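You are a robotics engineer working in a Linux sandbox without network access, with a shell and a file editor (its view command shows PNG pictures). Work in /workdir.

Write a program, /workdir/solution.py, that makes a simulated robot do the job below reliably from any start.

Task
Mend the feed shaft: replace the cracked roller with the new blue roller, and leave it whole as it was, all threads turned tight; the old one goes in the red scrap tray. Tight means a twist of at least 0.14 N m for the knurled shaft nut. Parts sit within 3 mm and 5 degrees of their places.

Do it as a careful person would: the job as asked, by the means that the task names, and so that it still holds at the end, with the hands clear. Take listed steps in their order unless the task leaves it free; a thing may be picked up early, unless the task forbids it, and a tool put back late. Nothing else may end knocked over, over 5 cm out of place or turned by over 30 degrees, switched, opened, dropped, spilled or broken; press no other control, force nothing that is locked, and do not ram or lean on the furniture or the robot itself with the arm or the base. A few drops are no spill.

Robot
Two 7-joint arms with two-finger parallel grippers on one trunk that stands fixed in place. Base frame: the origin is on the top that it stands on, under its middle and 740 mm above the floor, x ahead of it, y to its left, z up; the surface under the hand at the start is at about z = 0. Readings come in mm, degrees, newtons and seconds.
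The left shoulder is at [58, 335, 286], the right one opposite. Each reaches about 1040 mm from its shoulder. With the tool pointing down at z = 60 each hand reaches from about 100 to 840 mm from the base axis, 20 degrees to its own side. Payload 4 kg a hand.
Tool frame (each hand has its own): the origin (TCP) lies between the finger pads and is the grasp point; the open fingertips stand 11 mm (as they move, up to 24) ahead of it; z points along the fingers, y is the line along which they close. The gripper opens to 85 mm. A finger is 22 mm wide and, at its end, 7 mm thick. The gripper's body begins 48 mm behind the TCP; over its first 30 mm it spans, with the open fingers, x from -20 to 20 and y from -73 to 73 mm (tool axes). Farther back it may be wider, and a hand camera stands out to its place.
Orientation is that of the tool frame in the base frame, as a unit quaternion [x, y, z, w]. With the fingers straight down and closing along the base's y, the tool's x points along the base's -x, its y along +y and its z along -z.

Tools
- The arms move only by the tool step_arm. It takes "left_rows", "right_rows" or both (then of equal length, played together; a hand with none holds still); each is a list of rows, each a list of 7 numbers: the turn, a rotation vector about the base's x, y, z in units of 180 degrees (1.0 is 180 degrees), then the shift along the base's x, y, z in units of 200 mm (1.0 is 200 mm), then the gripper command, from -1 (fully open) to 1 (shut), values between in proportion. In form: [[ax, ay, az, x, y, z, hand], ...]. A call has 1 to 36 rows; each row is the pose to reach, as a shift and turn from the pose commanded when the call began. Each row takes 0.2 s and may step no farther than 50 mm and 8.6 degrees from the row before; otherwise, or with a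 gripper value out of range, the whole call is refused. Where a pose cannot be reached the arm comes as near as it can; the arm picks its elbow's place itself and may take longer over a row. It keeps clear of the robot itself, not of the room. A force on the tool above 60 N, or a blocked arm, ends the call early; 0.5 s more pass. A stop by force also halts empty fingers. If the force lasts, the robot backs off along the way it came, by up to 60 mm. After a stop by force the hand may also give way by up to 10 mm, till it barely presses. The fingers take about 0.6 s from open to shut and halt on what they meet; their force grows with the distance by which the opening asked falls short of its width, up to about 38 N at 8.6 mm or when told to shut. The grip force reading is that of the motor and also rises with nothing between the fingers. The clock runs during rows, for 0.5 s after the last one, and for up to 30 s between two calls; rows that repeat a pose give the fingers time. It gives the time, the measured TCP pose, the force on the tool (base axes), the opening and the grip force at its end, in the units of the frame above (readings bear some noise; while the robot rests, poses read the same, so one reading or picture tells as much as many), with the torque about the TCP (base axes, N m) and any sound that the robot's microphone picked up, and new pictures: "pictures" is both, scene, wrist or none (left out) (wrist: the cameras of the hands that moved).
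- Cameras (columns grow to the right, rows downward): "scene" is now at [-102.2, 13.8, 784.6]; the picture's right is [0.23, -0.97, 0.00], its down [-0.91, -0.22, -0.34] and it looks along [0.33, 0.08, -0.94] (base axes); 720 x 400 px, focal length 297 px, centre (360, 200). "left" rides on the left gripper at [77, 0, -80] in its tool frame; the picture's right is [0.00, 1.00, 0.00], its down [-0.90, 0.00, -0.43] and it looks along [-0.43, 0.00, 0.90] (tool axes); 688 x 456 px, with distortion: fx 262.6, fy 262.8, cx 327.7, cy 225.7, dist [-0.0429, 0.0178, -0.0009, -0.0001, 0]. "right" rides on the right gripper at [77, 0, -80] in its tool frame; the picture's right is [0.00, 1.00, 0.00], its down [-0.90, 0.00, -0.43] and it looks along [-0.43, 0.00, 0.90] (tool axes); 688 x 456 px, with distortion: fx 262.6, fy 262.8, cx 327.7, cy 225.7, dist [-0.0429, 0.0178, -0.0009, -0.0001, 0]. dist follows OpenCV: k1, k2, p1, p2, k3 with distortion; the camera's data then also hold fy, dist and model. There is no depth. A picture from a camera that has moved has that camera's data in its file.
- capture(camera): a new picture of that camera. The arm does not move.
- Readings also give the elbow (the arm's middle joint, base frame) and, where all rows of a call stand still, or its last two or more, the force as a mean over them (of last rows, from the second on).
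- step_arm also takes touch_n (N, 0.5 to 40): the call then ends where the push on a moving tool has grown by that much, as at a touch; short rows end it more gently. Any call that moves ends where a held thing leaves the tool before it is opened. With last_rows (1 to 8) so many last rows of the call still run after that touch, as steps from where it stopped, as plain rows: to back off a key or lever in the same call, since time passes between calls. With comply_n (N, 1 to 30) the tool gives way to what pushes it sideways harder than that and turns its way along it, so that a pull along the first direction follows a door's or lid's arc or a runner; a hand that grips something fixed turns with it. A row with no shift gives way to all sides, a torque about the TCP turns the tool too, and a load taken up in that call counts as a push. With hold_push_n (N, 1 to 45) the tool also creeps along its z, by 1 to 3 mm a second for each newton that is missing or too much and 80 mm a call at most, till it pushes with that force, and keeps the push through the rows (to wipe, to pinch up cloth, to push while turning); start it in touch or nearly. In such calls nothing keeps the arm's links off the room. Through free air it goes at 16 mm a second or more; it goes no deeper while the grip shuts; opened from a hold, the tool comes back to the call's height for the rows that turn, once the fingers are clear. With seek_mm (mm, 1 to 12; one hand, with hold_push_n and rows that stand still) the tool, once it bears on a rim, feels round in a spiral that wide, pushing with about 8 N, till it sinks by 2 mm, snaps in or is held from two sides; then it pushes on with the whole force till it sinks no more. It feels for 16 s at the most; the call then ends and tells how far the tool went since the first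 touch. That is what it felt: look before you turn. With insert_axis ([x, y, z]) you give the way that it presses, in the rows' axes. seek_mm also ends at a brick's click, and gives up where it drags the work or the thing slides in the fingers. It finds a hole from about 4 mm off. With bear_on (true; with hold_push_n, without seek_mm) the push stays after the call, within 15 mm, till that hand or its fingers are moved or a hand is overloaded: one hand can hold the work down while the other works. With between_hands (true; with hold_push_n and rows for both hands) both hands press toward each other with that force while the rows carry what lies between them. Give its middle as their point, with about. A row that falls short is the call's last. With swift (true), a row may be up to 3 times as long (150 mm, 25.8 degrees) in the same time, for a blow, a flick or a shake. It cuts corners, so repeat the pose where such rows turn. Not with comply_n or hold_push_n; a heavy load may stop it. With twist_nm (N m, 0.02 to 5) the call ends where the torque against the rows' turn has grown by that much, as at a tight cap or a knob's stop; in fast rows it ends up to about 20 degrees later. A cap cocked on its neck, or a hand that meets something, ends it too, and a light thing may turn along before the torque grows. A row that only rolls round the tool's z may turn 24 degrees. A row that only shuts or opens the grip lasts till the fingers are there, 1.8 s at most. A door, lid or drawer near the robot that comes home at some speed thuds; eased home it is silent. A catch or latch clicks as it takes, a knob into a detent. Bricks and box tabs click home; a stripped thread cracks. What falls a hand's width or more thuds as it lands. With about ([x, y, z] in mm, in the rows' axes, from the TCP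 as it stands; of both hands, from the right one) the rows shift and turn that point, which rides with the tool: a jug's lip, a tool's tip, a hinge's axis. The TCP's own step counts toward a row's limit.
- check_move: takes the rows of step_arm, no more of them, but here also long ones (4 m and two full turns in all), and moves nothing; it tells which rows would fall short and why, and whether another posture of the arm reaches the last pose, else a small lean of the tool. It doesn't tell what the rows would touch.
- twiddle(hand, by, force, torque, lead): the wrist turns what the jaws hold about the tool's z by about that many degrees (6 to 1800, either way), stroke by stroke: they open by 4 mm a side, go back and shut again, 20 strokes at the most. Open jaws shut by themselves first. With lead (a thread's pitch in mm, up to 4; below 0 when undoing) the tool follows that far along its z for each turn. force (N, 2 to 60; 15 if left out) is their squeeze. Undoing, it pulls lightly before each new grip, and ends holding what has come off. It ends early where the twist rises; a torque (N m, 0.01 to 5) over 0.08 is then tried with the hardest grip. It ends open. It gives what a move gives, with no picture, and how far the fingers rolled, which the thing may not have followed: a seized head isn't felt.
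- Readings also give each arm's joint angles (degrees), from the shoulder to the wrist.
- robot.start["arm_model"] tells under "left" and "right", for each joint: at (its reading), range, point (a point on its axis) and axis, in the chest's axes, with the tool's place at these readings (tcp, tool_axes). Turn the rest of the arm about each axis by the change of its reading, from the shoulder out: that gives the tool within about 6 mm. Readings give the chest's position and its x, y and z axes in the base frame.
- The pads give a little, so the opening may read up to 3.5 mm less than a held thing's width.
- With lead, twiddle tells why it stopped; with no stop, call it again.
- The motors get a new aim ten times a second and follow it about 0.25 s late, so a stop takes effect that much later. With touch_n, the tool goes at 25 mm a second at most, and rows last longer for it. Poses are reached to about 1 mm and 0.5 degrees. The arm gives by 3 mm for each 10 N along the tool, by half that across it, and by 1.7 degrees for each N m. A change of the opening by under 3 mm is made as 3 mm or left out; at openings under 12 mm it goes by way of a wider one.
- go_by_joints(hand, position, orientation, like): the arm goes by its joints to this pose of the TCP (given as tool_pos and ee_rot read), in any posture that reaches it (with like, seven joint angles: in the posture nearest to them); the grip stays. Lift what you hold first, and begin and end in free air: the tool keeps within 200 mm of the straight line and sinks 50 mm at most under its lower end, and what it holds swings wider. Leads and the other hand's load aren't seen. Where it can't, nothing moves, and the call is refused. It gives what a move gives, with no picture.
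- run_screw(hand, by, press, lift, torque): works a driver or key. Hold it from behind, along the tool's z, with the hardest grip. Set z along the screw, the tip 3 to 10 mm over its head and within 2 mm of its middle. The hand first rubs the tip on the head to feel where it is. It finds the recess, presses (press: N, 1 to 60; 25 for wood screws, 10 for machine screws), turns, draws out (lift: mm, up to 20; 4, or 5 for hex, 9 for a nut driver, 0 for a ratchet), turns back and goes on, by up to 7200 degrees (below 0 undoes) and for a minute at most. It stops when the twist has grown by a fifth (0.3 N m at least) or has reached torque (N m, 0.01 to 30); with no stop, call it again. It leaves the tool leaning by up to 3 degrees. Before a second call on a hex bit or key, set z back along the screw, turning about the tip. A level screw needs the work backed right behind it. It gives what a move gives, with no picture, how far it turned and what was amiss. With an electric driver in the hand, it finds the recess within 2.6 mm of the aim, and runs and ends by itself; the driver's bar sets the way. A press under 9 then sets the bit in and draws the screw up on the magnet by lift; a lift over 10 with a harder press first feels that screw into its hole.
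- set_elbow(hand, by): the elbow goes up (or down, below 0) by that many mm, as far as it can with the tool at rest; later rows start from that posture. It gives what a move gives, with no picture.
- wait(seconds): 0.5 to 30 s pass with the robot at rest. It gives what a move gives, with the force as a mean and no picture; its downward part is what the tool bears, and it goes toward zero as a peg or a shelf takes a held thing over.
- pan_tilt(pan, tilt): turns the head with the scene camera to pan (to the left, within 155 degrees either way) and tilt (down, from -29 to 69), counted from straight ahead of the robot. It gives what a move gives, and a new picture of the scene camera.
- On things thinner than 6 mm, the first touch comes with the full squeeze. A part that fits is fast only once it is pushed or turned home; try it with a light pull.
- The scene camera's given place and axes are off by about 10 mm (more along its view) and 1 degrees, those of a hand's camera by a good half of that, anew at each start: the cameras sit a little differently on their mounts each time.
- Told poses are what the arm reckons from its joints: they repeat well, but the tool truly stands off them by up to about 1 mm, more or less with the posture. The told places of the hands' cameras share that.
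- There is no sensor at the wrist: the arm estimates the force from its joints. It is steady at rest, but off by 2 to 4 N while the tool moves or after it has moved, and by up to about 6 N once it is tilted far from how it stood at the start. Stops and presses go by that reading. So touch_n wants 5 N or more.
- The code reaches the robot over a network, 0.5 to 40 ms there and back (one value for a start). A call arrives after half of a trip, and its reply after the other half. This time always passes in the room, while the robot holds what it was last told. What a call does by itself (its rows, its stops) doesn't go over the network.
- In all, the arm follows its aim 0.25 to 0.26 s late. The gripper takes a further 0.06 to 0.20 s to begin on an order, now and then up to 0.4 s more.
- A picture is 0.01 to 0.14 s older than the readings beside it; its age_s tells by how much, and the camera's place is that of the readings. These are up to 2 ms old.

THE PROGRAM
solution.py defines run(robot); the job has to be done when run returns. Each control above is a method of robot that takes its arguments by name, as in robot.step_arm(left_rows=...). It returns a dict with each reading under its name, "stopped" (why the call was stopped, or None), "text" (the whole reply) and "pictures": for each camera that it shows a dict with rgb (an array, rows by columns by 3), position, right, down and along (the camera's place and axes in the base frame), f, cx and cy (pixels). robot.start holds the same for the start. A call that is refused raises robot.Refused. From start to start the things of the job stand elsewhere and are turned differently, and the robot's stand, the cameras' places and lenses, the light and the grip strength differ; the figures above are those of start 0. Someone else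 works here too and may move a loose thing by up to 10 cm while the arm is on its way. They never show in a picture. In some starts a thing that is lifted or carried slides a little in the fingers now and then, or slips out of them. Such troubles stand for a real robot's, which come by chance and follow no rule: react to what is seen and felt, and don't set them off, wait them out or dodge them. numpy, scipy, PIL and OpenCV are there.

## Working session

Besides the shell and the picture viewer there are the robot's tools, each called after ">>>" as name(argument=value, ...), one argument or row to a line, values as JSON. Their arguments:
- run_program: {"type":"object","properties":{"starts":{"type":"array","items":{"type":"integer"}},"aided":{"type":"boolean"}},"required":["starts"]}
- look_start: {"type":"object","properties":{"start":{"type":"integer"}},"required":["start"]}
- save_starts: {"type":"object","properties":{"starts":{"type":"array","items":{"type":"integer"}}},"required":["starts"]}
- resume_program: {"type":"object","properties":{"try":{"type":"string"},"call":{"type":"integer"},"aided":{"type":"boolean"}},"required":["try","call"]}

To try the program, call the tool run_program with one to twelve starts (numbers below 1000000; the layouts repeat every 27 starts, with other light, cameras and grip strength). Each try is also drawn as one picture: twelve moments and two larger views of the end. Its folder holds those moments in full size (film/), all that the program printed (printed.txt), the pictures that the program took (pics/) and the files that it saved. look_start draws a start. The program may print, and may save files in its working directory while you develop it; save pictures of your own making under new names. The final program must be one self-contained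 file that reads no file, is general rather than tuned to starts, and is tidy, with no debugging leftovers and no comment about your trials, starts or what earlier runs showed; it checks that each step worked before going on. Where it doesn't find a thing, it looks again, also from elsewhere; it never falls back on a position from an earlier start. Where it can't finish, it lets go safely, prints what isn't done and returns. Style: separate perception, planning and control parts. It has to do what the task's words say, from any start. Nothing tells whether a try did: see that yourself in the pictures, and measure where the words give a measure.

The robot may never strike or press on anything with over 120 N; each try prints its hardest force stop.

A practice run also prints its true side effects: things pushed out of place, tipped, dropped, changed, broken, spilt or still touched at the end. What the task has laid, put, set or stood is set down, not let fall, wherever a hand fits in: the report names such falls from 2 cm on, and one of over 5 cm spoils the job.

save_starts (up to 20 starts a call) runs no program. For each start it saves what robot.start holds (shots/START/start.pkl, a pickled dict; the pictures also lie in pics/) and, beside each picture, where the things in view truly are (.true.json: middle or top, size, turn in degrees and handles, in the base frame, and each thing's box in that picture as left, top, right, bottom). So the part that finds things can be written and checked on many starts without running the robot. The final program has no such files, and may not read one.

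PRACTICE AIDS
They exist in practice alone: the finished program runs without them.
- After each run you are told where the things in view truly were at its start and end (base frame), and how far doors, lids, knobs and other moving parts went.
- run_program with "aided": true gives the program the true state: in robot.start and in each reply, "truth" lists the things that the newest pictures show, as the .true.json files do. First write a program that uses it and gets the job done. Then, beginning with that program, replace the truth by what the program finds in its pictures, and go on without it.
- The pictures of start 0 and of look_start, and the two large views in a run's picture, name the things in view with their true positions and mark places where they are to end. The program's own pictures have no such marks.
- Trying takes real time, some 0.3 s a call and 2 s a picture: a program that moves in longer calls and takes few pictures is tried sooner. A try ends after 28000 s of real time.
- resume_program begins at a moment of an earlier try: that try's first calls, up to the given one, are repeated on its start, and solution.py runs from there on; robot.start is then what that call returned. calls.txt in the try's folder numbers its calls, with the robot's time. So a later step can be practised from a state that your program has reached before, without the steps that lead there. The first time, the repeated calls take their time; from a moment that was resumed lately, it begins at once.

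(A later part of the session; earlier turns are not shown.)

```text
Done: the new roller is on the shaft, the nut is tight, and the cracked roller is in the tray.
end 419 645.8 real 1568

start 208: the program ran to its end; ended at 597 s after 397 calls; force stops 0; side effects: none; picture: runs/018_start208/film.png
truly, at the start (base frame, mm): drive gear middle [116.0, -133.0, 41.0], turned -48.0 degrees; blue roller middle [151.0, -244.0, 12.0], turned -21.0 degrees; blue roller middle [116.0, -133.0, 132.0], turned -48.0 degrees; belt pulley middle [116.0, -133.0, 164.0], turned -48.0 degrees; knurled shaft nut middle [116.0, -133.0, 177.0], turned -48.0 degrees; cracked roller middle [116.0, -133.0, 74.0], turned -48.0 degrees; feed scrap top [247.0, -374.0, 4.0], turned -63.0 degrees; leaflet middle [353.0, -50.0, 133.0], turned -55.0 degrees; red scrap tray middle [247.0, -374.0, 15.0], turned -63.0 degrees
truly, at the end (base frame, mm): drive gear middle [116.0, -133.0, 41.0], turned -48.0 degrees; blue roller middle [115.0, -133.0, 74.0], turned -21.0 degrees; long spacer middle [116.0, -133.0, 103.0], turned -119.0 degrees; blue roller middle [116.0, -133.0, 132.0], turned -28.0 degrees; belt pulley middle [116.0, -133.0, 164.0], turned -56.0 degrees; knurled shaft nut middle [116.0, -133.0, 177.0], turned 10.0 degrees; cracked roller middle [247.0, -372.0, 16.0], turned -38.0 degrees; feed scrap top [247.0, -374.0, 4.0], turned -63.0 degrees; leaflet middle [353.0, -50.0, 133.0], turned -55.0 degrees; red scrap tray middle [247.0, -374.0, 15.0], turned -63.0 degrees
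5.3 -133.   119.5] F [-0.5  0.5  1.3]
[250 380s] deliver DONE upper roller Rest(xy=array([ 115.8, -132.9]), floor=120, lying=None, on_shaft=True)
[254 383s] begin left brass bush [ 284.6 -232.6   10.6  -40.     0. ] stroke 0.0 q [ 66.  44.  -5.  52.   4.  84. -30.]
   fit_held 0.0
[260 389s] grasp w 16.8 out -0.3 below 10.3 (10.6) ref 0.0
[264 394s] begin left brass bush [ 116.  -133.1  154.3  -40.     0. ] stroke 0.0 q [ 78.  25.  -8.  87.   4.  69. -46.]
   fit_held 0.13333333333333333
[268 399s] meet_shaft 168.7
   wobble [ 115.6 -132.9  166.6]
   release at [ 115.6 -132.9  143.6] F [-0.2 -1.   2.5]
[273 409s] deliver DONE brass bush Rest(xy=array([ 115.8, -132.9]), floor=144, lying=None, on_shaft=True)
[277 413s] begin left belt pulley [   2.  -165.9    9.9  -30.     0. ] stroke 0.0 q [ 91.  29.  -8.  80.   4.  72. -70.]
   fit_held -0.13333333333333333
[285 421s] grasp w 34.0 out -0.3 below 9.8 (9.9) ref -0.13333333333333333
[289 426s] begin left belt pulley [ 116.1 -133.1  167.8  -30.     0. ] stroke 0.0 q [ 78.  25.  -7.  87.   3.  68. -56.]
   fit_held -0.2666666666666667
[293 431s] meet_shaft 168.8
   wobble [ 115.3 -132.6  166.2]
   release at [ 115.  -132.6  157.5] F [-0.4  0.5  2. ]
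[298 440s] deliver DONE belt pulley Rest(xy=array([ 115.8, -132.9]), floor=158, lying=None, on_shaft=True)
[302 444s] begin left shaft nut [ 235.  -177.8   10.5  -30.     0. ] stroke 0.0 q [ 67.  34.  -6.  71.   4.  75. -43.]
   fit_held 0.0
[308 450s] grasp w 28.1 out -0.4 below 10.4 (10.5) ref 0.0
   heard 311 thud
Trying again: the shaft nut has slipped from the fingers.
[318 461s] relocate shaft nut Rest(xy=array([ 178.8, -168.6]), floor=np.float64(0.0), lying=None, on_shaft=False)
[318 461s] search shaft nut Rest(xy=array([ 178.8, -168.6]), floor=np.float64(0.0), lying=None, on_shaft=False)
[321 465s] begin left shaft nut [ 178.8 -168.6   10.5  -60.     0. ] stroke 0.0 q [ 67.  32. -16.  77.   9.  73. -24.]
   fit_held 0.0
[331 475s] grasp w 27.6 out 0.2 below 10.9 (10.5) ref 0.0
[335 479s] begin left shaft nut [ 115.7 -132.7  181.9  -60.     0. ] stroke 70.0 q [ 71.  26. -18.  86.   8.  70. -30.]
   fit_held -0.4
[339 484s] meet_shaft 178.4
[385 587s] tighten 0.43 az -17.5
[394 594s] tighten 0.42 az -17.5
   find_on_shaft 171
[395 594s] deliver DONE shaft nut Rest(xy=array([ 115.8, -132.9]), floor=np.float64(171.0), lying=None, on_shaft=True)
Done: the new roller is on the shaft, the nut is tight, and the cracked roller is in the tray.
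end 397 596.5 real 1453

start 209: the program ran to its end; ended at 599 s after 403 calls; force stops 0; side effects: none; picture: runs/018_start209/film.png
truly, at the start (base frame, mm): drive gear middle [155.0, -9.0, 41.0], turned -92.0 degrees; blue roller middle [146.0, 98.0, 12.0], turned -141.0 degrees; long spacer middle [155.0, -9.0, 103.0], turned -92.0 degrees; blue roller middle [155.0, -9.0, 132.0], turned -92.0 degrees; belt pulley middle [155.0, -9.0, 164.0], turned -92.0 degrees; knurled shaft nut middle [155.0, -9.0, 177.0], turned -92.0 degrees; cracked roller middle [155.0, -9.0, 74.0], turned -92.0 degrees; feed scrap top [187.0, -141.0, 4.0], turned -118.0 degrees; leaflet middle [451.0, 61.0, 133.0], turned -86.0 degrees; red scrap tray middle [187.0, -141.0, 15.0], turned -118.0 degrees
truly, at the end (base frame, mm): drive gear middle [155.0, -9.0, 41.0], turned -92.0 degrees; blue roller middle [155.0, -9.0, 74.0], turned -142.0 degrees; long spacer middle [155.0, -9.0, 103.0], turned -110.0 degrees; blue roller middle [155.0, -9.0, 132.0], turned -92.0 degrees; belt pulley middle [155.0, -9.0, 164.0], turned -92.0 degrees; knurled shaft nut middle [155.0, -9.0, 177.0], turned -14.0 degrees; cracked roller middle [183.0, -142.0, 16.0], turned -92.0 degrees; feed scrap top [187.0, -141.0, 4.0], turned -118.0 degrees; red scrap tray middle [187.0, -141.0, 15.0], turned -118.0 degrees; leaflet middle [451.0, 61.0, 133.0], turned -86.0 degrees
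166.1]
   release at [153.9  -8.4 120.1] F [ 0.   1.  -2.6]
[256 379s] deliver DONE upper roller Rest(xy=array([154.2,  -8.8]), floor=120, lying=None, on_shaft=True)
[260 383s] begin left brass bush [ 297.4 -168.4   10.6  -40.     0. ] stroke 0.0 q [ 67.  36.   5.  67.  -3.  77. -22.]
   fit_held 0.0
[266 389s] grasp w 17.5 out 0.1 below 10.4 (10.6) ref 0.0
[270 394s] begin left brass bush [154.1  -8.8 154.4 -40.    0. ] stroke 0.0 q [ 75.  10.   1. 108.  -0.  63. -34.]
   fit_held 0.4
[276 400s] meet_shaft 168.7
   wobble [153.9  -8.9 166.2]
   release at [153.6  -8.7 143.8] F [ 1.6  1.1 -2.2]
[281 410s] deliver DONE brass bush Rest(xy=array([154.2,  -8.8]), floor=144, lying=None, on_shaft=True)
[285 414s] begin left belt pulley [260.   58.7   9.9 -40.    0. ] stroke 0.0 q [ 58.   8.   5. 111.  -1.  61. -12.]
   fit_held -0.13333333333333333
[291 419s] grasp w 33.6 out -0.2 below 9.8 (9.9) ref -0.13333333333333333
[295 424s] begin left belt pulley [154.3  -8.9 167.8 -40.    0. ] stroke 0.0 q [ 71.  10.  -4. 108.   1.  62. -35.]
   fit_held 0.0
[299 429s] meet_shaft 168.8
   wobble [153.8  -8.6 166.1]
   release at [153.8  -8.6 157.2] F [ 1.7 -1.3 -0.3]
[304 438s] deliver DONE belt pulley Rest(xy=array([154.2,  -8.8]), floor=158, lying=None, on_shaft=True)
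[308 441s] begin left shaft nut [257.  -16.6  10.5 -40.    0. ] stroke 0.0 q [ 62.  16.   2. 100.   0.  64. -20.]
   fit_held 0.13333333333333333
[315 448s] grasp w 28.1 out 0.4 below 10.1 (10.5) ref 0.13333333333333333
   heard 316 thud
Trying again: the shaft nut has slipped from the fingers.
[325 459s] relocate shaft nut Rest(xy=array([271. ,  -5.3]), floor=np.float64(0.0), lying=None, on_shaft=False)
[325 459s] search shaft nut Rest(xy=array([271. ,  -5.3]), floor=np.float64(0.0), lying=None, on_shaft=False)
[328 461s] begin left shaft nut [271.   -5.3  10.5 -20.    0. ] stroke 0.0 q [ 62.  16.   6. 100.  -2.  64. -36.]
   fit_held -0.13333333333333333
[334 467s] grasp w 28.1 out -0.1 below 10.7 (10.5) ref -0.13333333333333333
[338 472s] begin left shaft nut [154.3  -8.9 181.7 -20.    0. ] stroke 70.0 q [ 74.  10.   0. 108.  -0.  62. -54.]
   fit_held 0.4
[342 476s] meet_shaft 178.4
[390 588s] tighten 0.51 az -22.5
[400 596s] tighten 0.32 az -20.0
   find_on_shaft 171
[401 596s] deliver DONE shaft nut Rest(xy=array([154.2,  -8.8]), floor=np.float64(171.0), lying=None, on_shaft=True)
Done: the new roller is on the shaft, the nut is tight, and the cracked roller is in the tray.
end 403 599.1 real 1440

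start 189: the program ran to its end; ended at 584 s after 386 calls; force stops 0; side effects: none; picture: runs/018_start189/film.png
truly, at the start (base frame, mm): drive gear middle [151.0, 127.0, 41.0], turned -86.0 degrees; short spacer middle [151.0, 127.0, 54.0], turned -86.0 degrees; blue roller middle [81.0, 168.0, 12.0], turned -177.0 degrees; long spacer middle [151.0, 127.0, 103.0], turned -86.0 degrees; blue roller middle [151.0, 127.0, 132.0], turned -86.0 degrees; brass bush middle [151.0, 127.0, 151.0], turned -86.0 degrees; belt pulley middle [151.0, 127.0, 164.0], turned -86.0 degrees; knurled shaft nut middle [151.0, 127.0, 177.0], turned -86.0 degrees; cracked roller middle [151.0, 127.0, 74.0], turned -86.0 degrees; feed scrap top [212.0, -159.0, 4.0], turned -86.0 degrees; leaflet middle [454.0, 252.0, 133.0], turned -86.0 degrees; red scrap tray middle [212.0, -159.0, 15.0], turned -86.0 degrees
truly, at the end (base frame, mm): drive gear middle [151.0, 127.0, 41.0], turned -86.0 degrees; short spacer middle [151.0, 127.0, 54.0], turned -86.0 degrees; blue roller middle [151.0, 128.0, 74.0], turned -137.0 degrees; long spacer middle [151.0, 127.0, 103.0], turned 144.0 degrees; blue roller middle [152.0, 127.0, 132.0], turned -86.0 degrees; brass bush middle [152.0, 127.0, 151.0], turned -96.0 degrees; belt pulley middle [152.0, 127.0, 164.0], turned -76.0 degrees; knurled shaft nut middle [151.0, 127.0, 177.0], turned -6.0 degrees; cracked roller middle [215.0, -157.0, 16.0], turned -85.0 degrees; feed scrap top [212.0, -159.0, 4.0], turned -86.0 degrees; leaflet middle [454.0, 252.0, 133.0], turned -86.0 degrees; red scrap tray middle [212.0, -159.0, 15.0], turned -86.0 degrees
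 85.6] F [-0.3 -0.1  1.3]
[254 377s] deliver DONE long spacer Rest(xy=array([150.7, 126.5]), floor=86, lying=None, on_shaft=True)
[258 381s] begin right upper roller [270.8 -10.8  12.8   0.    0. ] stroke 0.0 q [ 52.  14.  -6. 102.   2.  64. -58.]
   fit_held -0.26666666666666666
[265 388s] grasp w 30.0 out -0.2 below 12.6 (12.8) ref -0.26666666666666666
[269 393s] begin right upper roller [150.9 126.5 132.6   0.    0. ] stroke 0.0 q [ 72.  25. -10.  87.   5.  69. -83.]
   fit_held 0.13333333333333333
[273 398s] meet_shaft 168.6
   wobble [150.6 126.4 165.9]
   release at [150.7 126.7 119.5] F [0.7 0.3 1. ]
[278 410s] deliver DONE upper roller Rest(xy=array([150.7, 126.5]), floor=120, lying=None, on_shaft=True)
[282 414s] begin right brass bush [291.2 141.8  10.6 -30.    0. ] stroke 0.0 q [ 63.  32.  -1.  74.   0.  74. -94.]
   fit_held 0.0
[288 419s] grasp w 16.8 out 0.1 below 10.2 (10.6) ref 0.0
[292 424s] begin right brass bush [150.6 126.5 154.2 -30.    0. ] stroke 0.0 q [  77.   24.   -2.   87.    1.   68. -109.]
   fit_held 0.2666666666666667
[295 428s] meet_shaft 161.4
   release at [150.8 126.9 143.7] F [ 0.3 -0.5  1.2]
[298 432s] deliver DONE brass bush Rest(xy=array([150.7, 126.5]), floor=144, lying=None, on_shaft=True)
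[302 436s] begin right belt pulley [248.8  63.7   9.9 -30.    0. ] stroke 0.0 q [ 64.  20.   0.  93.  -0.  66. -94.]
   fit_held 0.0
[308 442s] grasp w 32.8 out -0.9 below 9.8 (9.9) ref 0.0
[312 446s] begin right belt pulley [151.5 126.1 167.8 -30.    0. ] stroke 0.0 q [  78.   24.   -1.   87.    1.   68. -109.]
   fit_held -0.13333333333333333
[316 451s] meet_shaft 168.7
   wobble [150.3 126.8 166. ]
   release at [150.3 126.8 157.2] F [-1.3  0.1 -1.3]
[321 460s] deliver DONE belt pulley Rest(xy=array([150.7, 126.5]), floor=158, lying=None, on_shaft=True)
[325 464s] begin right shaft nut [243.5 198.6  10.5  20.    0. ] stroke 0.0 q [ 65.  38. -11.  65.   7.  78. -56.]
   fit_held 0.0
[331 470s] grasp w 28.1 out -0.2 below 10.4 (10.5) ref 0.0
[335 475s] begin right shaft nut [150.9 126.6 181.4  20.    0. ] stroke 70.0 q [ 70.  25. -12.  87.   6.  69. -64.]
   fit_held -0.2666666666666667
[339 479s] meet_shaft 178.5
[380 579s] tighten 0.36 az -5.0
[383 582s] tighten 0.35 az -2.5
   find_on_shaft 171
[384 582s] deliver DONE shaft nut Rest(xy=array([150.7, 126.5]), floor=np.float64(171.0), lying=None, on_shaft=True)
Done: the new roller is on the shaft, the nut is tight, and the cracked roller is in the tray.
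end 386 584.4 real 1453

start 192: the program ran to its end; ended at 587 s after 371 calls; force stops 0; side effects: none; picture: runs/018_start192/film.png
truly, at the start (base frame, mm): drive gear middle [142.0, 143.0, 41.0], turned -84.0 degrees; blue roller middle [208.0, 34.0, 12.0], turned -153.0 degrees; long spacer middle [142.0, 143.0, 103.0], turned -84.0 degrees; blue roller middle [142.0, 143.0, 132.0], turned -84.0 degrees; belt pulley middle [142.0, 143.0, 164.0], turned -84.0 degrees; knurled shaft nut middle [142.0, 143.0, 177.0], turned -84.0 degrees; cracked roller middle [142.0, 143.0, 74.0], turned -84.0 degrees; feed scrap top [213.0, -141.0, 4.0], turned -84.0 degrees; leaflet middle [444.0, 275.0, 133.0], turned -74.0 degrees
truly, at the end (base frame, mm): drive gear middle [142.0, 143.0, 41.0], turned -84.0 degrees; blue roller middle [143.0, 144.0, 74.0], turned -153.0 degrees; long spacer middle [143.0, 143.0, 103.0], turned -16.0 degrees; blue roller middle [142.0, 143.0, 132.0], turned -74.0 degrees; belt pulley middle [143.0, 143.0, 164.0], turned -83.0 degrees; knurled shaft nut middle [142.0, 143.0, 177.0], turned -45.0 degrees; cracked roller middle [213.0, -140.0, 16.0], turned -84.0 degrees; feed scrap top [213.0, -141.0, 4.0], turned -84.0 degrees; leaflet middle [444.0, 275.0, 133.0], turned -74.0 degrees; red scrap tray middle [213.0, -141.0, 15.0], turned -84.0 degrees
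loor=86, lying=None, on_shaft=True)
[239 371s] begin right upper roller [ 50.2 146.   12.8 -60.    0. ] stroke 0.0 q [ 100.   26.   14.   86.   -6.   70. -146.]
   fit_held -0.13333333333333333
[245 377s] grasp w 28.8 out -0.6 below 12.6 (12.8) ref -0.13333333333333333
[249 382s] begin right upper roller [142.7 141.9 132.6 -60.    0. ] stroke 0.0 q [  90.   26.   15.   85.   -7.   70. -134.]
   fit_held 0.4
[253 387s] meet_shaft 168.5
   wobble [142.4 142.6 166. ]
   release at [142.6 142.3 119.4] F [0.2 1.  1.5]
[258 399s] deliver DONE upper roller Rest(xy=array([142.4, 142.4]), floor=120, lying=None, on_shaft=True)
[262 402s] begin right brass bush [296.6  99.2  10.6 -60.    0. ] stroke 0.0 q [  71.   28.   16.   82.   -8.   71. -114.]
   fit_held -0.13333333333333333
[268 408s] grasp w 16.8 out -1.0 below 10.3 (10.6) ref -0.13333333333333333
[272 413s] begin right brass bush [142.9 141.5 154.3 -60.    0. ] stroke 0.0 q [  89.   26.   14.   85.   -6.   70. -134.]
   fit_held -0.4
[276 418s] meet_shaft 168.5
   wobble [142.5 142.8 166.3]
   release at [142.5 142.8 143.4] F [1.  1.2 0.8]
[281 429s] deliver DONE brass bush Rest(xy=array([142.4, 142.4]), floor=144, lying=None, on_shaft=True)
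[285 432s] begin right belt pulley [220.1 241.3   9.9 -60.    0. ] stroke 0.0 q [  80.   42.   13.   56.   -9.   82. -129.]
   fit_held -0.13333333333333333
[291 439s] grasp w 33.6 out -0.1 below 10.6 (9.9) ref -0.13333333333333333
[295 444s] begin right belt pulley [142.4 142.3 168.6 -60.    0. ] stroke 0.0 q [  89.   26.   14.   85.   -6.   70. -135.]
   fit_held 0.13333333333333333
[300 450s] meet_shaft 168.6
   wobble [142.6 142.7 165.8]
   release at [142.5 142.7 157.3] F [-0.3  1.   0.9]
[305 460s] deliver DONE belt pulley Rest(xy=array([142.4, 142.4]), floor=158, lying=None, on_shaft=True)
[309 465s] begin right shaft nut [245.3 153.8  10.5  20.    0. ] stroke 0.0 q [ 66.  32.  -5.  75.   2.  74. -51.]
   fit_held 0.0
[316 472s] grasp w 28.0 out -0.2 below 10.8 (10.5) ref 0.0
[320 477s] begin right shaft nut [142.6 142.4 181.8  20.    0. ] stroke 70.0 q [ 76.  26.  -6.  84.   3.  70. -62.]
   fit_held 0.13333333333333333
[324 481s] meet_shaft 178.2
[364 581s] tighten 0.38 az -2.5
[368 585s] tighten 0.53 az -5.0
   find_on_shaft 171
[369 585s] deliver DONE shaft nut Rest(xy=array([142.4, 142.4]), floor=np.float64(171.0), lying=None, on_shaft=True)
Done: the new roller is on the shaft, the nut is tight, and the cracked roller is in the tray.
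end 371 587.3 real 1455

start 204: the program ran to its end; ended at 579 s after 381 calls; force stops 0; side effects: none; picture: runs/018_start204/film.png
truly, at the start (base frame, mm): drive gear middle [194.0, 208.0, 41.0], turned -97.0 degrees; short spacer middle [194.0, 208.0, 54.0], turned -97.0 degrees; blue roller middle [91.0, -21.0, 12.0], turned -95.0 degrees; long spacer middle [194.0, 208.0, 103.0], turned -97.0 degrees; blue roller middle [194.0, 208.0, 132.0], turned -97.0 degrees; belt pulley middle [194.0, 208.0, 164.0], turned -97.0 degrees; knurled shaft nut middle [194.0, 208.0, 177.0], turned -97.0 degrees; cracked roller middle [194.0, 208.0, 74.0], turned -97.0 degrees; feed scrap top [200.0, -85.0, 4.0], turned -97.0 degrees; leaflet middle [491.0, 200.0, 133.0], turned -97.0 degrees; red scrap tray middle [200.0, -85.0, 15.0], turned -97.0 degrees
truly, at the end (base frame, mm): drive gear middle [194.0, 207.0, 41.0], turned -98.0 degrees; blue roller middle [194.0, 208.0, 74.0], turned -96.0 degrees; long spacer middle [194.0, 207.0, 103.0], turned -128.0 degrees; blue roller middle [194.0, 208.0, 132.0], turned -67.0 degrees; belt pulley middle [194.0, 208.0, 164.0], turned -96.0 degrees; knurled shaft nut middle [194.0, 208.0, 177.0], turned -15.0 degrees; cracked roller middle [200.0, -82.0, 16.0], turned -97.0 degrees; feed scrap top [200.0, -85.0, 4.0], turned -97.0 degrees; leaflet middle [491.0, 200.0, 133.0], turned -97.0 degrees; red scrap tray middle [200.0, -85.0, 15.0], turned -97.0 degrees
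NE long spacer Rest(xy=array([193.9, 207.9]), floor=86, lying=None, on_shaft=True)
[236 351s] begin right upper roller [ 96.5 137.7  12.8 -20.    0. ] stroke 0.0 q [  78.   25.  -11.   86.    5.   69. -110.]
   fit_held 0.0
[242 357s] grasp w 29.3 out 0.3 below 12.6 (12.8) ref 0.0
[246 362s] begin right upper roller [193.7 208.  132.6 -20.    0. ] stroke 0.0 q [  72.   37.   -8.   66.    5.   77. -100.]
   fit_held 0.0
[251 368s] meet_shaft 168.8
   wobble [193.4 208.  166.5]
   release at [193.3 208.2 119.6] F [0.8 0.  2.7]
[256 380s] deliver DONE upper roller Rest(xy=array([193.9, 207.9]), floor=120, lying=None, on_shaft=True)
[260 384s] begin right brass bush [153.9 102.9  10.6 -20.    0. ] stroke 0.0 q [  72.   22.   -8.   91.    4.   67. -101.]
   fit_held 0.0
[266 390s] grasp w 16.8 out 0.7 below 10.4 (10.6) ref 0.0
[270 394s] begin right brass bush [193.3 208.2 154.4 -20.    0. ] stroke 0.0 q [ 72.  37.  -7.  66.   5.  77. -99.]
   fit_held 0.2666666666666667
[274 399s] meet_shaft 168.7
   wobble [193.4 207.9 166.2]
   release at [193.8 207.9 143.5] F [ 0.3 -2.5  0.5]
[279 410s] deliver DONE brass bush Rest(xy=array([193.9, 207.9]), floor=144, lying=None, on_shaft=True)
[283 413s] begin right belt pulley [276.1 121.1   9.9 -20.    0. ] stroke 0.0 q [ 60.  29.  -6.  80.   3.  71. -87.]
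   fit_held -0.2666666666666667
[289 420s] grasp w 32.9 out 0.1 below 10.4 (9.9) ref -0.2666666666666667
[293 424s] begin right belt pulley [193.8 208.  168.4 -20.    0. ] stroke 0.0 q [ 73.  36.  -6.  66.   4.  77. -99.]
   fit_held 0.5333333333333333
[298 430s] meet_shaft 168.8
   wobble [193.6 208.  166.3]
   release at [193.9 207.9 157.7] F [-0.3 -1.3  3.1]
[303 440s] deliver DONE belt pulley Rest(xy=array([193.9, 207.9]), floor=158, lying=None, on_shaft=True)
[307 444s] begin right shaft nut [297.8 196.4  10.5  10.    0. ] stroke 0.0 q [ 60.  40. -11.  60.   8.  80. -60.]
   fit_held 0.13333333333333333
[316 452s] grasp w 27.6 out 0.1 below 10.8 (10.5) ref 0.13333333333333333
[320 457s] begin right shaft nut [193.8 207.9 181.8  10.    0. ] stroke 70.0 q [ 69.  37. -12.  67.   7.  77. -71.]
   fit_held 0.2666666666666667
[324 461s] meet_shaft 178.2
[367 567s] tighten 0.34 az -2.5
[378 577s] tighten 0.46 az -22.5
   find_on_shaft 171
[379 577s] deliver DONE shaft nut Rest(xy=array([193.9, 207.9]), floor=np.float64(171.0), lying=None, on_shaft=True)
Done: the new roller is on the shaft, the nut is tight, and the cracked roller is in the tray.
end 381 579.3 real 1437

start 214: the program ran to its end; ended at 598 s after 369 calls; force stops 0; side effects: none; picture: runs/018_start214/film.png
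truly, at the start (base frame, mm): drive gear middle [173.0, 168.0, 41.0], turned -91.0 degrees; blue roller middle [101.0, 245.0, 12.0], turned -20.0 degrees; long spacer middle [173.0, 168.0, 103.0], turned -91.0 degrees; blue roller middle [173.0, 168.0, 132.0], turned -91.0 degrees; belt pulley middle [173.0, 168.0, 164.0], turned -91.0 degrees; knurled shaft nut middle [173.0, 168.0, 177.0], turned -91.0 degrees; cracked roller middle [173.0, 168.0, 74.0], turned -91.0 degrees; feed scrap top [207.0, -123.0, 4.0], turned -91.0 degrees; leaflet middle [354.0, 254.0, 133.0], turned -84.0 degrees; red scrap tray middle [207.0, -123.0, 15.0], turned -91.0 degrees
truly, at the end (base frame, mm): drive gear middle [173.0, 168.0, 41.0], turned -91.0 degrees; blue roller middle [173.0, 168.0, 74.0], turned -61.0 degrees; long spacer middle [173.0, 168.0, 103.0], turned -90.0 degrees; blue roller middle [173.0, 168.0, 132.0], turned -91.0 degrees; belt pulley middle [173.0, 168.0, 164.0], turned -92.0 degrees; knurled shaft nut middle [173.0, 168.0, 177.0], turned -24.0 degrees; cracked roller middle [209.0, -121.0, 16.0], turned -61.0 degrees; feed scrap top [207.0, -123.0, 4.0], turned -91.0 degrees; leaflet middle [354.0, 254.0, 133.0], turned -84.0 degrees; red scrap tray middle [207.0, -123.0, 15.0], turned -91.0 degrees
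6s] deliver DONE long spacer Rest(xy=array([172.5, 168.3]), floor=86, lying=None, on_shaft=True)
[237 372s] begin right upper roller [379.1 -88.   12.8 170.    0. ] stroke 0.0 q [  5.  22. -43.  98.  16.  66. 117.]
   fit_held -0.13333333333333333
[243 377s] grasp w 29.6 out -0.5 below 12.6 (12.8) ref -0.13333333333333333
[247 383s] begin right upper roller [172.  168.4 132.6 170.    0. ] stroke 0.0 q [ 54.  36. -42.  76.  24.  76.  74.]
   fit_held -0.6666666666666667
[253 394s] seek 4 True -> [174.1 167.5 168.6]
[253 394s] meet_shaft 168.6
   wobble [173.7 167.4 165.8]
   release at [173.5 167.8 119.8] F [-2.5 -1.2  0.7]
[258 406s] deliver DONE upper roller Rest(xy=array([172.5, 168.3]), floor=120, lying=None, on_shaft=True)
[262 410s] begin right brass bush [228.9   1.6  10.6 130.    0. ] stroke 0.0 q [ 34.  16. -36. 103.  11.  64.  56.]
   fit_held 0.0
[268 416s] grasp w 17.7 out -0.3 below 10.4 (10.6) ref 0.0
[272 421s] begin right brass bush [172.3 168.6 154.4 130.    0. ] stroke 0.0 q [ 57.  34. -35.  77.  20.  75.  37.]
   fit_held 0.13333333333333333
[276 426s] meet_shaft 168.5
   wobble [172.6 168.  166.7]
   release at [172.6 167.7 143.5] F [-0.7 -1.1  0.1]
[281 436s] deliver DONE brass bush Rest(xy=array([172.5, 168.3]), floor=144, lying=None, on_shaft=True)
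[285 440s] begin right belt pulley [ 49.1 152.5   9.9 130.    0. ] stroke 0.0 q [ 69.  31. -36.  83.  19.  72.  23.]
   fit_held 0.0
[291 446s] grasp w 33.3 out 0.1 below 9.7 (9.9) ref 0.0
[295 451s] begin right belt pulley [172.6 168.3 167.7 130.    0. ] stroke 0.0 q [ 58.  34. -35.  77.  20.  75.  37.]
   fit_held 0.4
[299 456s] meet_shaft 168.6
   wobble [172.2 168.  166. ]
   release at [172.4 168.4 157.4] F [-0.6 -0.7 -0.3]
[304 465s] deliver DONE belt pulley Rest(xy=array([172.5, 168.3]), floor=158, lying=None, on_shaft=True)
[308 469s] begin right shaft nut [168.3  47.5  10.5 130.    0. ] stroke 0.0 q [ 45.  19. -38. 100.  13.  65.  43.]
   fit_held 0.0
[314 475s] grasp w 28.1 out -0.4 below 10.2 (10.5) ref 0.0
[318 480s] begin right shaft nut [172.3 168.7 181.2 130.    0. ] stroke 70.0 q [ 57.  35. -36.  76.  20.  75.  37.]
   fit_held 0.0
[322 484s] meet_shaft 178.2
[363 593s] tighten 0.35 az -5.0
[366 596s] tighten 0.31 az -2.5
   find_on_shaft 171
[367 596s] deliver DONE shaft nut Rest(xy=array([172.5, 168.3]), floor=np.float64(171.0), lying=None, on_shaft=True)
Done: the new roller is on the shaft, the nut is tight, and the cracked roller is in the tray.
end 369 598.2 real 1437

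start 190: the program ran to its end; ended at 384 s after 257 calls; force stops 0; side effects: none; picture: runs/018_start190/film.png
truly, at the start (base frame, mm): drive gear middle [170.0, 186.0, 41.0], turned -95.0 degrees; blue roller middle [261.0, 76.0, 12.0], turned -146.0 degrees; long spacer middle [170.0, 186.0, 103.0], turned -95.0 degrees; blue roller middle [170.0, 186.0, 132.0], turned -95.0 degrees; belt pulley middle [170.0, 186.0, 164.0], turned -95.0 degrees; knurled shaft nut middle [170.0, 186.0, 177.0], turned -95.0 degrees; cracked roller middle [170.0, 186.0, 74.0], turned -95.0 degrees; feed scrap top [186.0, -106.0, 4.0], turned -95.0 degrees; leaflet middle [445.0, 72.0, 133.0], turned -81.0 degrees; red scrap tray middle [186.0, -106.0, 15.0], turned -95.0 degrees
truly, at the end (base frame, mm): drive gear middle [170.0, 186.0, 41.0], turned -93.0 degrees; short spacer middle [170.0, 186.0, 54.0], turned -93.0 degrees; blue roller middle [170.0, 186.0, 74.0], turned -146.0 degrees; long spacer middle [170.0, 186.0, 103.0], turned 67.0 degrees; blue roller middle [324.0, 106.0, 15.0], turned 149.0 degrees; brass bush middle [73.0, 109.0, 7.0], turned -127.0 degrees; belt pulley middle [251.0, 277.0, 6.0], turned -95.0 degrees; knurled shaft nut middle [146.0, 74.0, 6.0], turned 62.0 degrees; cracked roller middle [188.0, -108.0, 16.0], turned -93.0 degrees; feed scrap top [186.0, -106.0, 4.0], turned -95.0 degrees; leaflet middle [445.0, 72.0, 133.0], turned -81.0 degrees; red scrap tray middle [186.0, -106.0, 15.0], turned -95.0 degrees
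7  1.5  1.5]
[163 256s] deliver DONE long spacer Rest(xy=array([176.7, 298. ]), floor=0.0, lying=None, on_shaft=False)
[167 260s] begin right cracked roller [170.3 185.6  78.3 -10.   30. ] stroke 0.0 q [ 47.  41. -27.  70. -12.  78. -76.]
[170 265s] grasp w 29.4 out 0.0 below 16.3 (16.3) ref None
[175 274s] begin right cracked roller [ 187.6 -108.4   20.3  -10.    30. ] stroke 0.0 q [ 13.  15. -25. 113. -16.  75. -42.]
   release at [ 187.7 -108.3    4.4] F [-0.8  1.   1.1]
[184 283s] deliver DONE cracked roller Rest(xy=array([ 187. , -107.8]), floor=4.0, lying=None, on_shaft=False)
[188 288s] begin right new roller [260.6  74.9  16.3 -60.   30. ] stroke 0.0 q [ 28.  19. -19. 106. -30.  51. -88.]
   fit_held 0.0
[194 294s] grasp w 30.1 out -0.9 below 16.3 (16.3) ref 0.0
[198 298s] begin right new roller [170.7 184.8  78.3 -60.   30. ] stroke 0.0 q [  49.   23.  -19.  100.  -25.   43. -109.]
   fit_held -0.2666666666666667
[203 307s] seek 4 True -> [169.1 187.7 168.8]
[203 307s] meet_shaft 168.8
   wobble [169.3 187.1 166.1]
   release at [169.7 187.2  61.9] F [-0.7 -0.3  0. ]
[209 324s] deliver DONE new roller Rest(xy=array([170.3, 185.6]), floor=62, lying=None, on_shaft=True)
[213 328s] begin right long spacer [176.7 298.   19.5 -20.   30. ] stroke 0.0 q [ 57.  52. -22.  48. -13.  82. -89.]
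   fit_held 0.0
[220 335s] grasp w 16.0 out -0.6 below 19.1 (19.5) ref 0.0
[224 339s] begin right long spacer [170.8 185.4 105.1 -20.   30. ] stroke 0.0 q [ 46.  37. -26.  77. -16.  71. -81.]
   fit_held -0.13333333333333333
[228 344s] meet_shaft 168.9
   wobble [169.4 186.  166.5]
   release at [169.3 186.   86.4] F [-2.6  0.2  3.1]
[233 358s] deliver DONE long spacer Rest(xy=array([170.3, 185.6]), floor=86, lying=None, on_shaft=True)
[237 363s] begin right upper roller [274.  183.7  12.8 -40.    0. ] stroke 0.0 q [  64.   37.   -6.   66.    4.   77. -110.]
   fit_held 0.0
[244 371s] grasp w 29.4 out -0.2 below 11.8 (12.8) ref 0.0
   heard 247 thud, thud
Trying again: the upper roller has slipped from the fingers.
   find_on_shaft None
[257 384s] relocate upper roller Rest(xy=array([323.8, 105.4]), floor=np.float64(0.0), lying=np.float64(62.0), on_shaft=False)
[257 384s] search upper roller Rest(xy=array([323.8, 105.4]), floor=np.float64(0.0), lying=np.float64(62.0), on_shaft=False)
Not finished: no hand can get at the upper roller.
Left to do: upper roller to the shaft, brass bush to the shaft, belt pulley to the shaft, shaft nut to the shaft.
end 257 383.6 real 927

start 210: the program ran to its end; ended at 594 s after 366 calls; force stops 0; side effects: none; picture: runs/018_start210/film.png
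truly, at the start (base frame, mm): drive gear middle [163.0, 216.0, 41.0], turned -90.0 degrees; blue roller middle [216.0, 86.0, 12.0], turned -108.0 degrees; long spacer middle [163.0, 216.0, 103.0], turned -90.0 degrees; blue roller middle [163.0, 216.0, 132.0], turned -90.0 degrees; belt pulley middle [163.0, 216.0, 164.0], turned -90.0 degrees; knurled shaft nut middle [163.0, 216.0, 177.0], turned -90.0 degrees; cracked roller middle [163.0, 216.0, 74.0], turned -90.0 degrees; feed scrap top [201.0, -75.0, 4.0], turned -90.0 degrees; leaflet middle [413.0, 165.0, 133.0], turned -103.0 degrees
truly, at the end (base frame, mm): drive gear middle [163.0, 216.0, 41.0], turned -90.0 degrees; blue roller middle [163.0, 216.0, 74.0], turned -58.0 degrees; long spacer middle [163.0, 216.0, 103.0], turned -120.0 degrees; blue roller middle [163.0, 216.0, 132.0], turned -90.0 degrees; belt pulley middle [163.0, 216.0, 164.0], turned -60.0 degrees; knurled shaft nut middle [163.0, 216.0, 177.0], turned -73.0 degrees; cracked roller middle [205.0, -73.0, 16.0], turned -91.0 degrees; feed scrap top [201.0, -75.0, 4.0], turned -90.0 degrees; leaflet middle [413.0, 165.0, 133.0], turned -103.0 degrees; red scrap tray middle [201.0, -75.0, 15.0], turned -90.0 degrees
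.1]
[230 363s] deliver DONE long spacer Rest(xy=array([163.1, 215.9]), floor=86, lying=None, on_shaft=True)
[234 367s] begin right upper roller [256.7 298.9  16.1 -70.   20. ] stroke 0.0 q [  55.   42.  -22.   63.    2.   62. -141.]
   fit_held 0.0
[241 375s] grasp w 29.6 out -1.3 below 15.8 (16.1) ref 0.0
[245 379s] begin right upper roller [163.5 214.6 135.8 -70.   20. ] stroke 0.0 q [  56.   27.  -25.   89.    0.   49. -146.]
   fit_held 0.0
[250 388s] seek 4 True -> [163.  217.7 168.6]
[250 388s] meet_shaft 168.6
   wobble [162.9 217.7 166.2]
   release at [162.9 217.6 119.5] F [0.4 0.7 0. ]
[255 400s] deliver DONE upper roller Rest(xy=array([163.1, 215.9]), floor=120, lying=None, on_shaft=True)
[259 404s] begin right brass bush [ 32.8 161.1  10.6 -50.    0. ] stroke 0.0 q [  79.   30.  -22.   81.   12.   72. -153.]
   fit_held 0.0
[265 410s] grasp w 16.6 out -0.1 below 11.2 (10.6) ref 0.0
[269 414s] begin right brass bush [163.1 215.8 155.2 -50.    0. ] stroke 0.0 q [  69.   38.  -19.   66.   12.   78. -138.]
   fit_held 0.13333333333333333
[272 418s] meet_shaft 162.3
   release at [162.9 216.  143.7] F [ 1.  -1.2  0.8]
[275 423s] deliver DONE brass bush Rest(xy=array([163.1, 215.9]), floor=144, lying=None, on_shaft=True)
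[279 426s] begin right belt pulley [ 93.9 117.    9.9 -60.    0. ] stroke 0.0 q [  73.   24.  -19.   90.    8.   68. -153.]
   fit_held 0.0
[285 432s] grasp w 34.0 out -0.0 below 9.8 (9.9) ref 0.0
[289 437s] begin right belt pulley [163.1 215.9 167.8 -60.    0. ] stroke 0.0 q [  72.   37.  -13.   66.    8.   77. -145.]
   fit_held 0.13333333333333333
[292 440s] meet_shaft 161.1
   release at [162.8 216.2 157.4] F [1.2 1.1 0.1]
[295 444s] deliver DONE belt pulley Rest(xy=array([163.1, 215.9]), floor=158, lying=None, on_shaft=True)
[299 450s] begin right shaft nut [257.7 223.7  10.5  30.    0. ] stroke 0.0 q [ 57.  45. -31.  56.  21.  84. -53.]
   fit_held 0.0
[305 456s] grasp w 27.8 out 0.0 below 10.5 (10.5) ref 0.0
[309 460s] begin right shaft nut [163.1 215.9 181.5  10.    0. ] stroke 70.0 q [ 65.  39. -28.  66.  17.  79. -81.]
   fit_held 0.2666666666666667
[313 465s] meet_shaft 178.4
[353 572s] tighten 0.21 az -2.5
[360 589s] tighten 0.32 az -2.5
[363 592s] tighten 0.31 az -2.5
   find_on_shaft 171
[364 592s] deliver DONE shaft nut Rest(xy=array([163.1, 215.9]), floor=np.float64(171.0), lying=None, on_shaft=True)
Done: the new roller is on the shaft, the nut is tight, and the cracked roller is in the tray.
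end 366 594.4 real 1437

start 212: the program ran to its end; ended at 561 s after 359 calls; force stops 0; side effects: none; picture: runs/018_start212/film.png
truly, at the start (base frame, mm): drive gear middle [129.0, 173.0, 41.0], turned -95.0 degrees; blue roller middle [239.0, 171.0, 12.0], turned 94.0 degrees; blue roller middle [129.0, 173.0, 132.0], turned -95.0 degrees; belt pulley middle [129.0, 173.0, 164.0], turned -95.0 degrees; knurled shaft nut middle [129.0, 173.0, 177.0], turned -95.0 degrees; cracked roller middle [129.0, 173.0, 74.0], turned -95.0 degrees; feed scrap top [121.0, -11.0, 4.0], turned 74.0 degrees; leaflet middle [467.0, 62.0, 133.0], turned -100.0 degrees; red scrap tray middle [121.0, -11.0, 15.0], turned 74.0 degrees
truly, at the end (base frame, mm): drive gear middle [129.0, 173.0, 41.0], turned -95.0 degrees; blue roller middle [129.0, 173.0, 74.0], turned 94.0 degrees; blue roller middle [129.0, 173.0, 132.0], turned 35.0 degrees; belt pulley middle [129.0, 173.0, 164.0], turned -95.0 degrees; knurled shaft nut middle [129.0, 173.0, 177.0], turned -21.0 degrees; cracked roller middle [123.0, -10.0, 16.0], turned -95.0 degrees; feed scrap top [121.0, -11.0, 4.0], turned 74.0 degrees; red scrap tray middle [121.0, -11.0, 15.0], turned 74.0 degrees; leaflet middle [467.0, 62.0, 133.0], turned -100.0 degrees
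 [128.5 172.8  86. ] F [-0.1  0.9 -1.5]
[229 348s] deliver DONE long spacer Rest(xy=array([128.6, 172.3]), floor=86, lying=None, on_shaft=True)
[233 352s] begin right upper roller [ 35.1 184.4  12.8 -60.    0. ] stroke 0.0 q [  85.   32.  -14.   76.    8.   73. -159.]
   fit_held -0.13333333333333333
[239 358s] grasp w 30.1 out -0.2 below 12.3 (12.8) ref -0.13333333333333333
[243 363s] begin right upper roller [128.6 172.2 132.3 -60.    0. ] stroke 0.0 q [  77.   30.   -8.   78.    5.   72. -146.]
   fit_held 0.0
[247 368s] meet_shaft 168.9
   wobble [128.5 172.  166.6]
   release at [128.7 172.5 119.7] F [-1.6 -0.7  0. ]
[252 380s] deliver DONE upper roller Rest(xy=array([128.6, 172.3]), floor=120, lying=None, on_shaft=True)
[256 386s] begin right brass bush [ 31.  111.1  10.6  70.    0. ] stroke 0.0 q [ 67.  27. -40.  91.  18.  70. -40.]
   fit_held 0.0
[262 392s] grasp w 18.0 out 0.4 below 10.8 (10.6) ref 0.0
[266 396s] begin right brass bush [128.4 171.9 154.8  70.    0. ] stroke 0.0 q [ 62.  34. -36.  77.  21.  75. -28.]
   fit_held -0.13333333333333333
[270 401s] meet_shaft 168.7
   wobble [128.2 172.5 166.2]
   release at [128.2 172.7 143.4] F [-0.8 -0.3 -1. ]
[275 412s] deliver DONE brass bush Rest(xy=array([128.6, 172.3]), floor=144, lying=None, on_shaft=True)
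[279 415s] begin right belt pulley [253.4  65.8   9.9  70.    0. ] stroke 0.0 q [ 38.  26. -38.  91.  17.  69.  -9.]
   fit_held 0.0
[285 421s] grasp w 32.8 out 0.3 below 9.9 (9.9) ref 0.0
[289 426s] begin right belt pulley [128.5 172.  167.9  70.    0. ] stroke 0.0 q [ 61.  34. -37.  78.  21.  75. -28.]
   fit_held -0.13333333333333333
[292 430s] meet_shaft 162.1
   release at [128.6 172.3 157.6] F [-0.8 -1.  -0.5]
[295 434s] deliver DONE belt pulley Rest(xy=array([128.6, 172.3]), floor=158, lying=None, on_shaft=True)
[299 438s] begin right shaft nut [223.1 276.4  10.5  10.    0. ] stroke 0.0 q [ 69.  50. -18.  43.  14.  89. -71.]
   fit_held 0.0
[305 444s] grasp w 28.1 out 0.0 below 10.6 (10.5) ref 0.0
[309 449s] begin right shaft nut [128.5 172.3 181.6  10.    0. ] stroke 70.0 q [ 70.  31. -21.  78.  11.  73. -81.]
   fit_held 0.2666666666666667
[313 453s] meet_shaft 178.2
[353 556s] tighten 0.53 az -2.5
[356 559s] tighten 0.47 az -2.5
   find_on_shaft 171
[357 559s] deliver DONE shaft nut Rest(xy=array([128.6, 172.3]), floor=np.float64(171.0), lying=None, on_shaft=True)
Done: the new roller is on the shaft, the nut is tight, and the cracked roller is in the tray.
end 359 561.5 real 1342
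```

```bash
cd /workdir && for s in 200 201 207 208 209 189 192 204 214 190 210 212; do echo "== $s"; grep -E "calibrate|DROP|Trying|relocate|search|check|Not fin|Leaving|heard" runs/018_start$s/printed.txt | cut -c1-200; done; ls runs/018_start190/pics | tail -8
```

```text
== 200
[23 22s] calibrate [-3.85, 0.6, 3.0, 0.3, 0.26, 0.43] [183.6 101.5] views 5
[189 274s] relocate new roller Rest(xy=array([   5.6, -179.2]), floor=np.float64(0.0), lying=None, on_shaft=False)
Trying again: the new roller is not where it was.
== 201
[21 20s] calibrate [-3.59, 1.88, -18.08, 0.52, 0.22, 0.07] [147.8 120.9] views 5
== 207
[24 30s] calibrate [2.32, -1.11, 5.64, -0.34, -0.17, 0.7] [ 173.  -267.5] views 5
== 208
[23 24s] calibrate [4.17, 1.54, 2.6, -0.2, 0.04, 0.07] [ 115.8 -132.9] views 5
   heard 311 thud
Trying again: the shaft nut has slipped from the fingers.
[318 461s] relocate shaft nut Rest(xy=array([ 178.8, -168.6]), floor=np.float64(0.0), lying=None, on_shaft=False)
[318 461s] search shaft nut Rest(xy=array([ 178.8, -168.6]), floor=np.float64(0.0), lying=None, on_shaft=False)
== 209
[23 24s] calibrate [-5.42, 1.96, 3.01, -0.35, 0.4, -0.04] [154.2  -8.8] views 5
   heard 316 thud
Trying again: the shaft nut has slipped from the fingers.
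[325 459s] relocate shaft nut Rest(xy=array([271. ,  -5.3]), floor=np.float64(0.0), lying=None, on_shaft=False)
[325 459s] search shaft nut Rest(xy=array([271. ,  -5.3]), floor=np.float64(0.0), lying=None, on_shaft=False)
== 189
[24 29s] calibrate [-3.39, -3.15, -5.64, 0.35, 0.11, -0.26] [150.7 126.5] views 5
== 192
[26 36s] calibrate [-1.26, -2.11, 0.98, -0.06, 0.19, -0.19] [142.4 142.4] views 5
== 204
[25 31s] calibrate [1.36, 1.94, -4.02, 0.3, 0.32, -0.03] [193.9 207.9] views 5
== 214
[25 32s] calibrate [-0.71, 1.94, 16.33, 0.09, 0.01, -0.21] [172.5 168.3] views 5
== 190
[28 34s] calibrate [3.61, -4.39, 0.29, 0.32, 0.25, -0.25] [170.3 185.6] views 5
   heard 247 thud, thud
Trying again: the upper roller has slipped from the fingers.
[257 384s] relocate upper roller Rest(xy=array([323.8, 105.4]), floor=np.float64(0.0), lying=np.float64(62.0), on_shaft=False)
[257 384s] search upper roller Rest(xy=array([323.8, 105.4]), floor=np.float64(0.0), lying=np.float64(62.0), on_shaft=False)
Not finished: no hand can get at the upper roller.
== 210
[26 32s] calibrate [3.53, -3.96, 11.62, 0.31, 0.34, 0.03] [163.1 215.9] views 5
== 212
[24 30s] calibrate [0.04, -1.76, -6.61, -0.04, 0.02, -0.92] [128.6 172.3] views 5
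282_right.json
282_right.png
290_right.json
290_right.png
293_right.json
293_right.png
296_right.json
296_right.png
```

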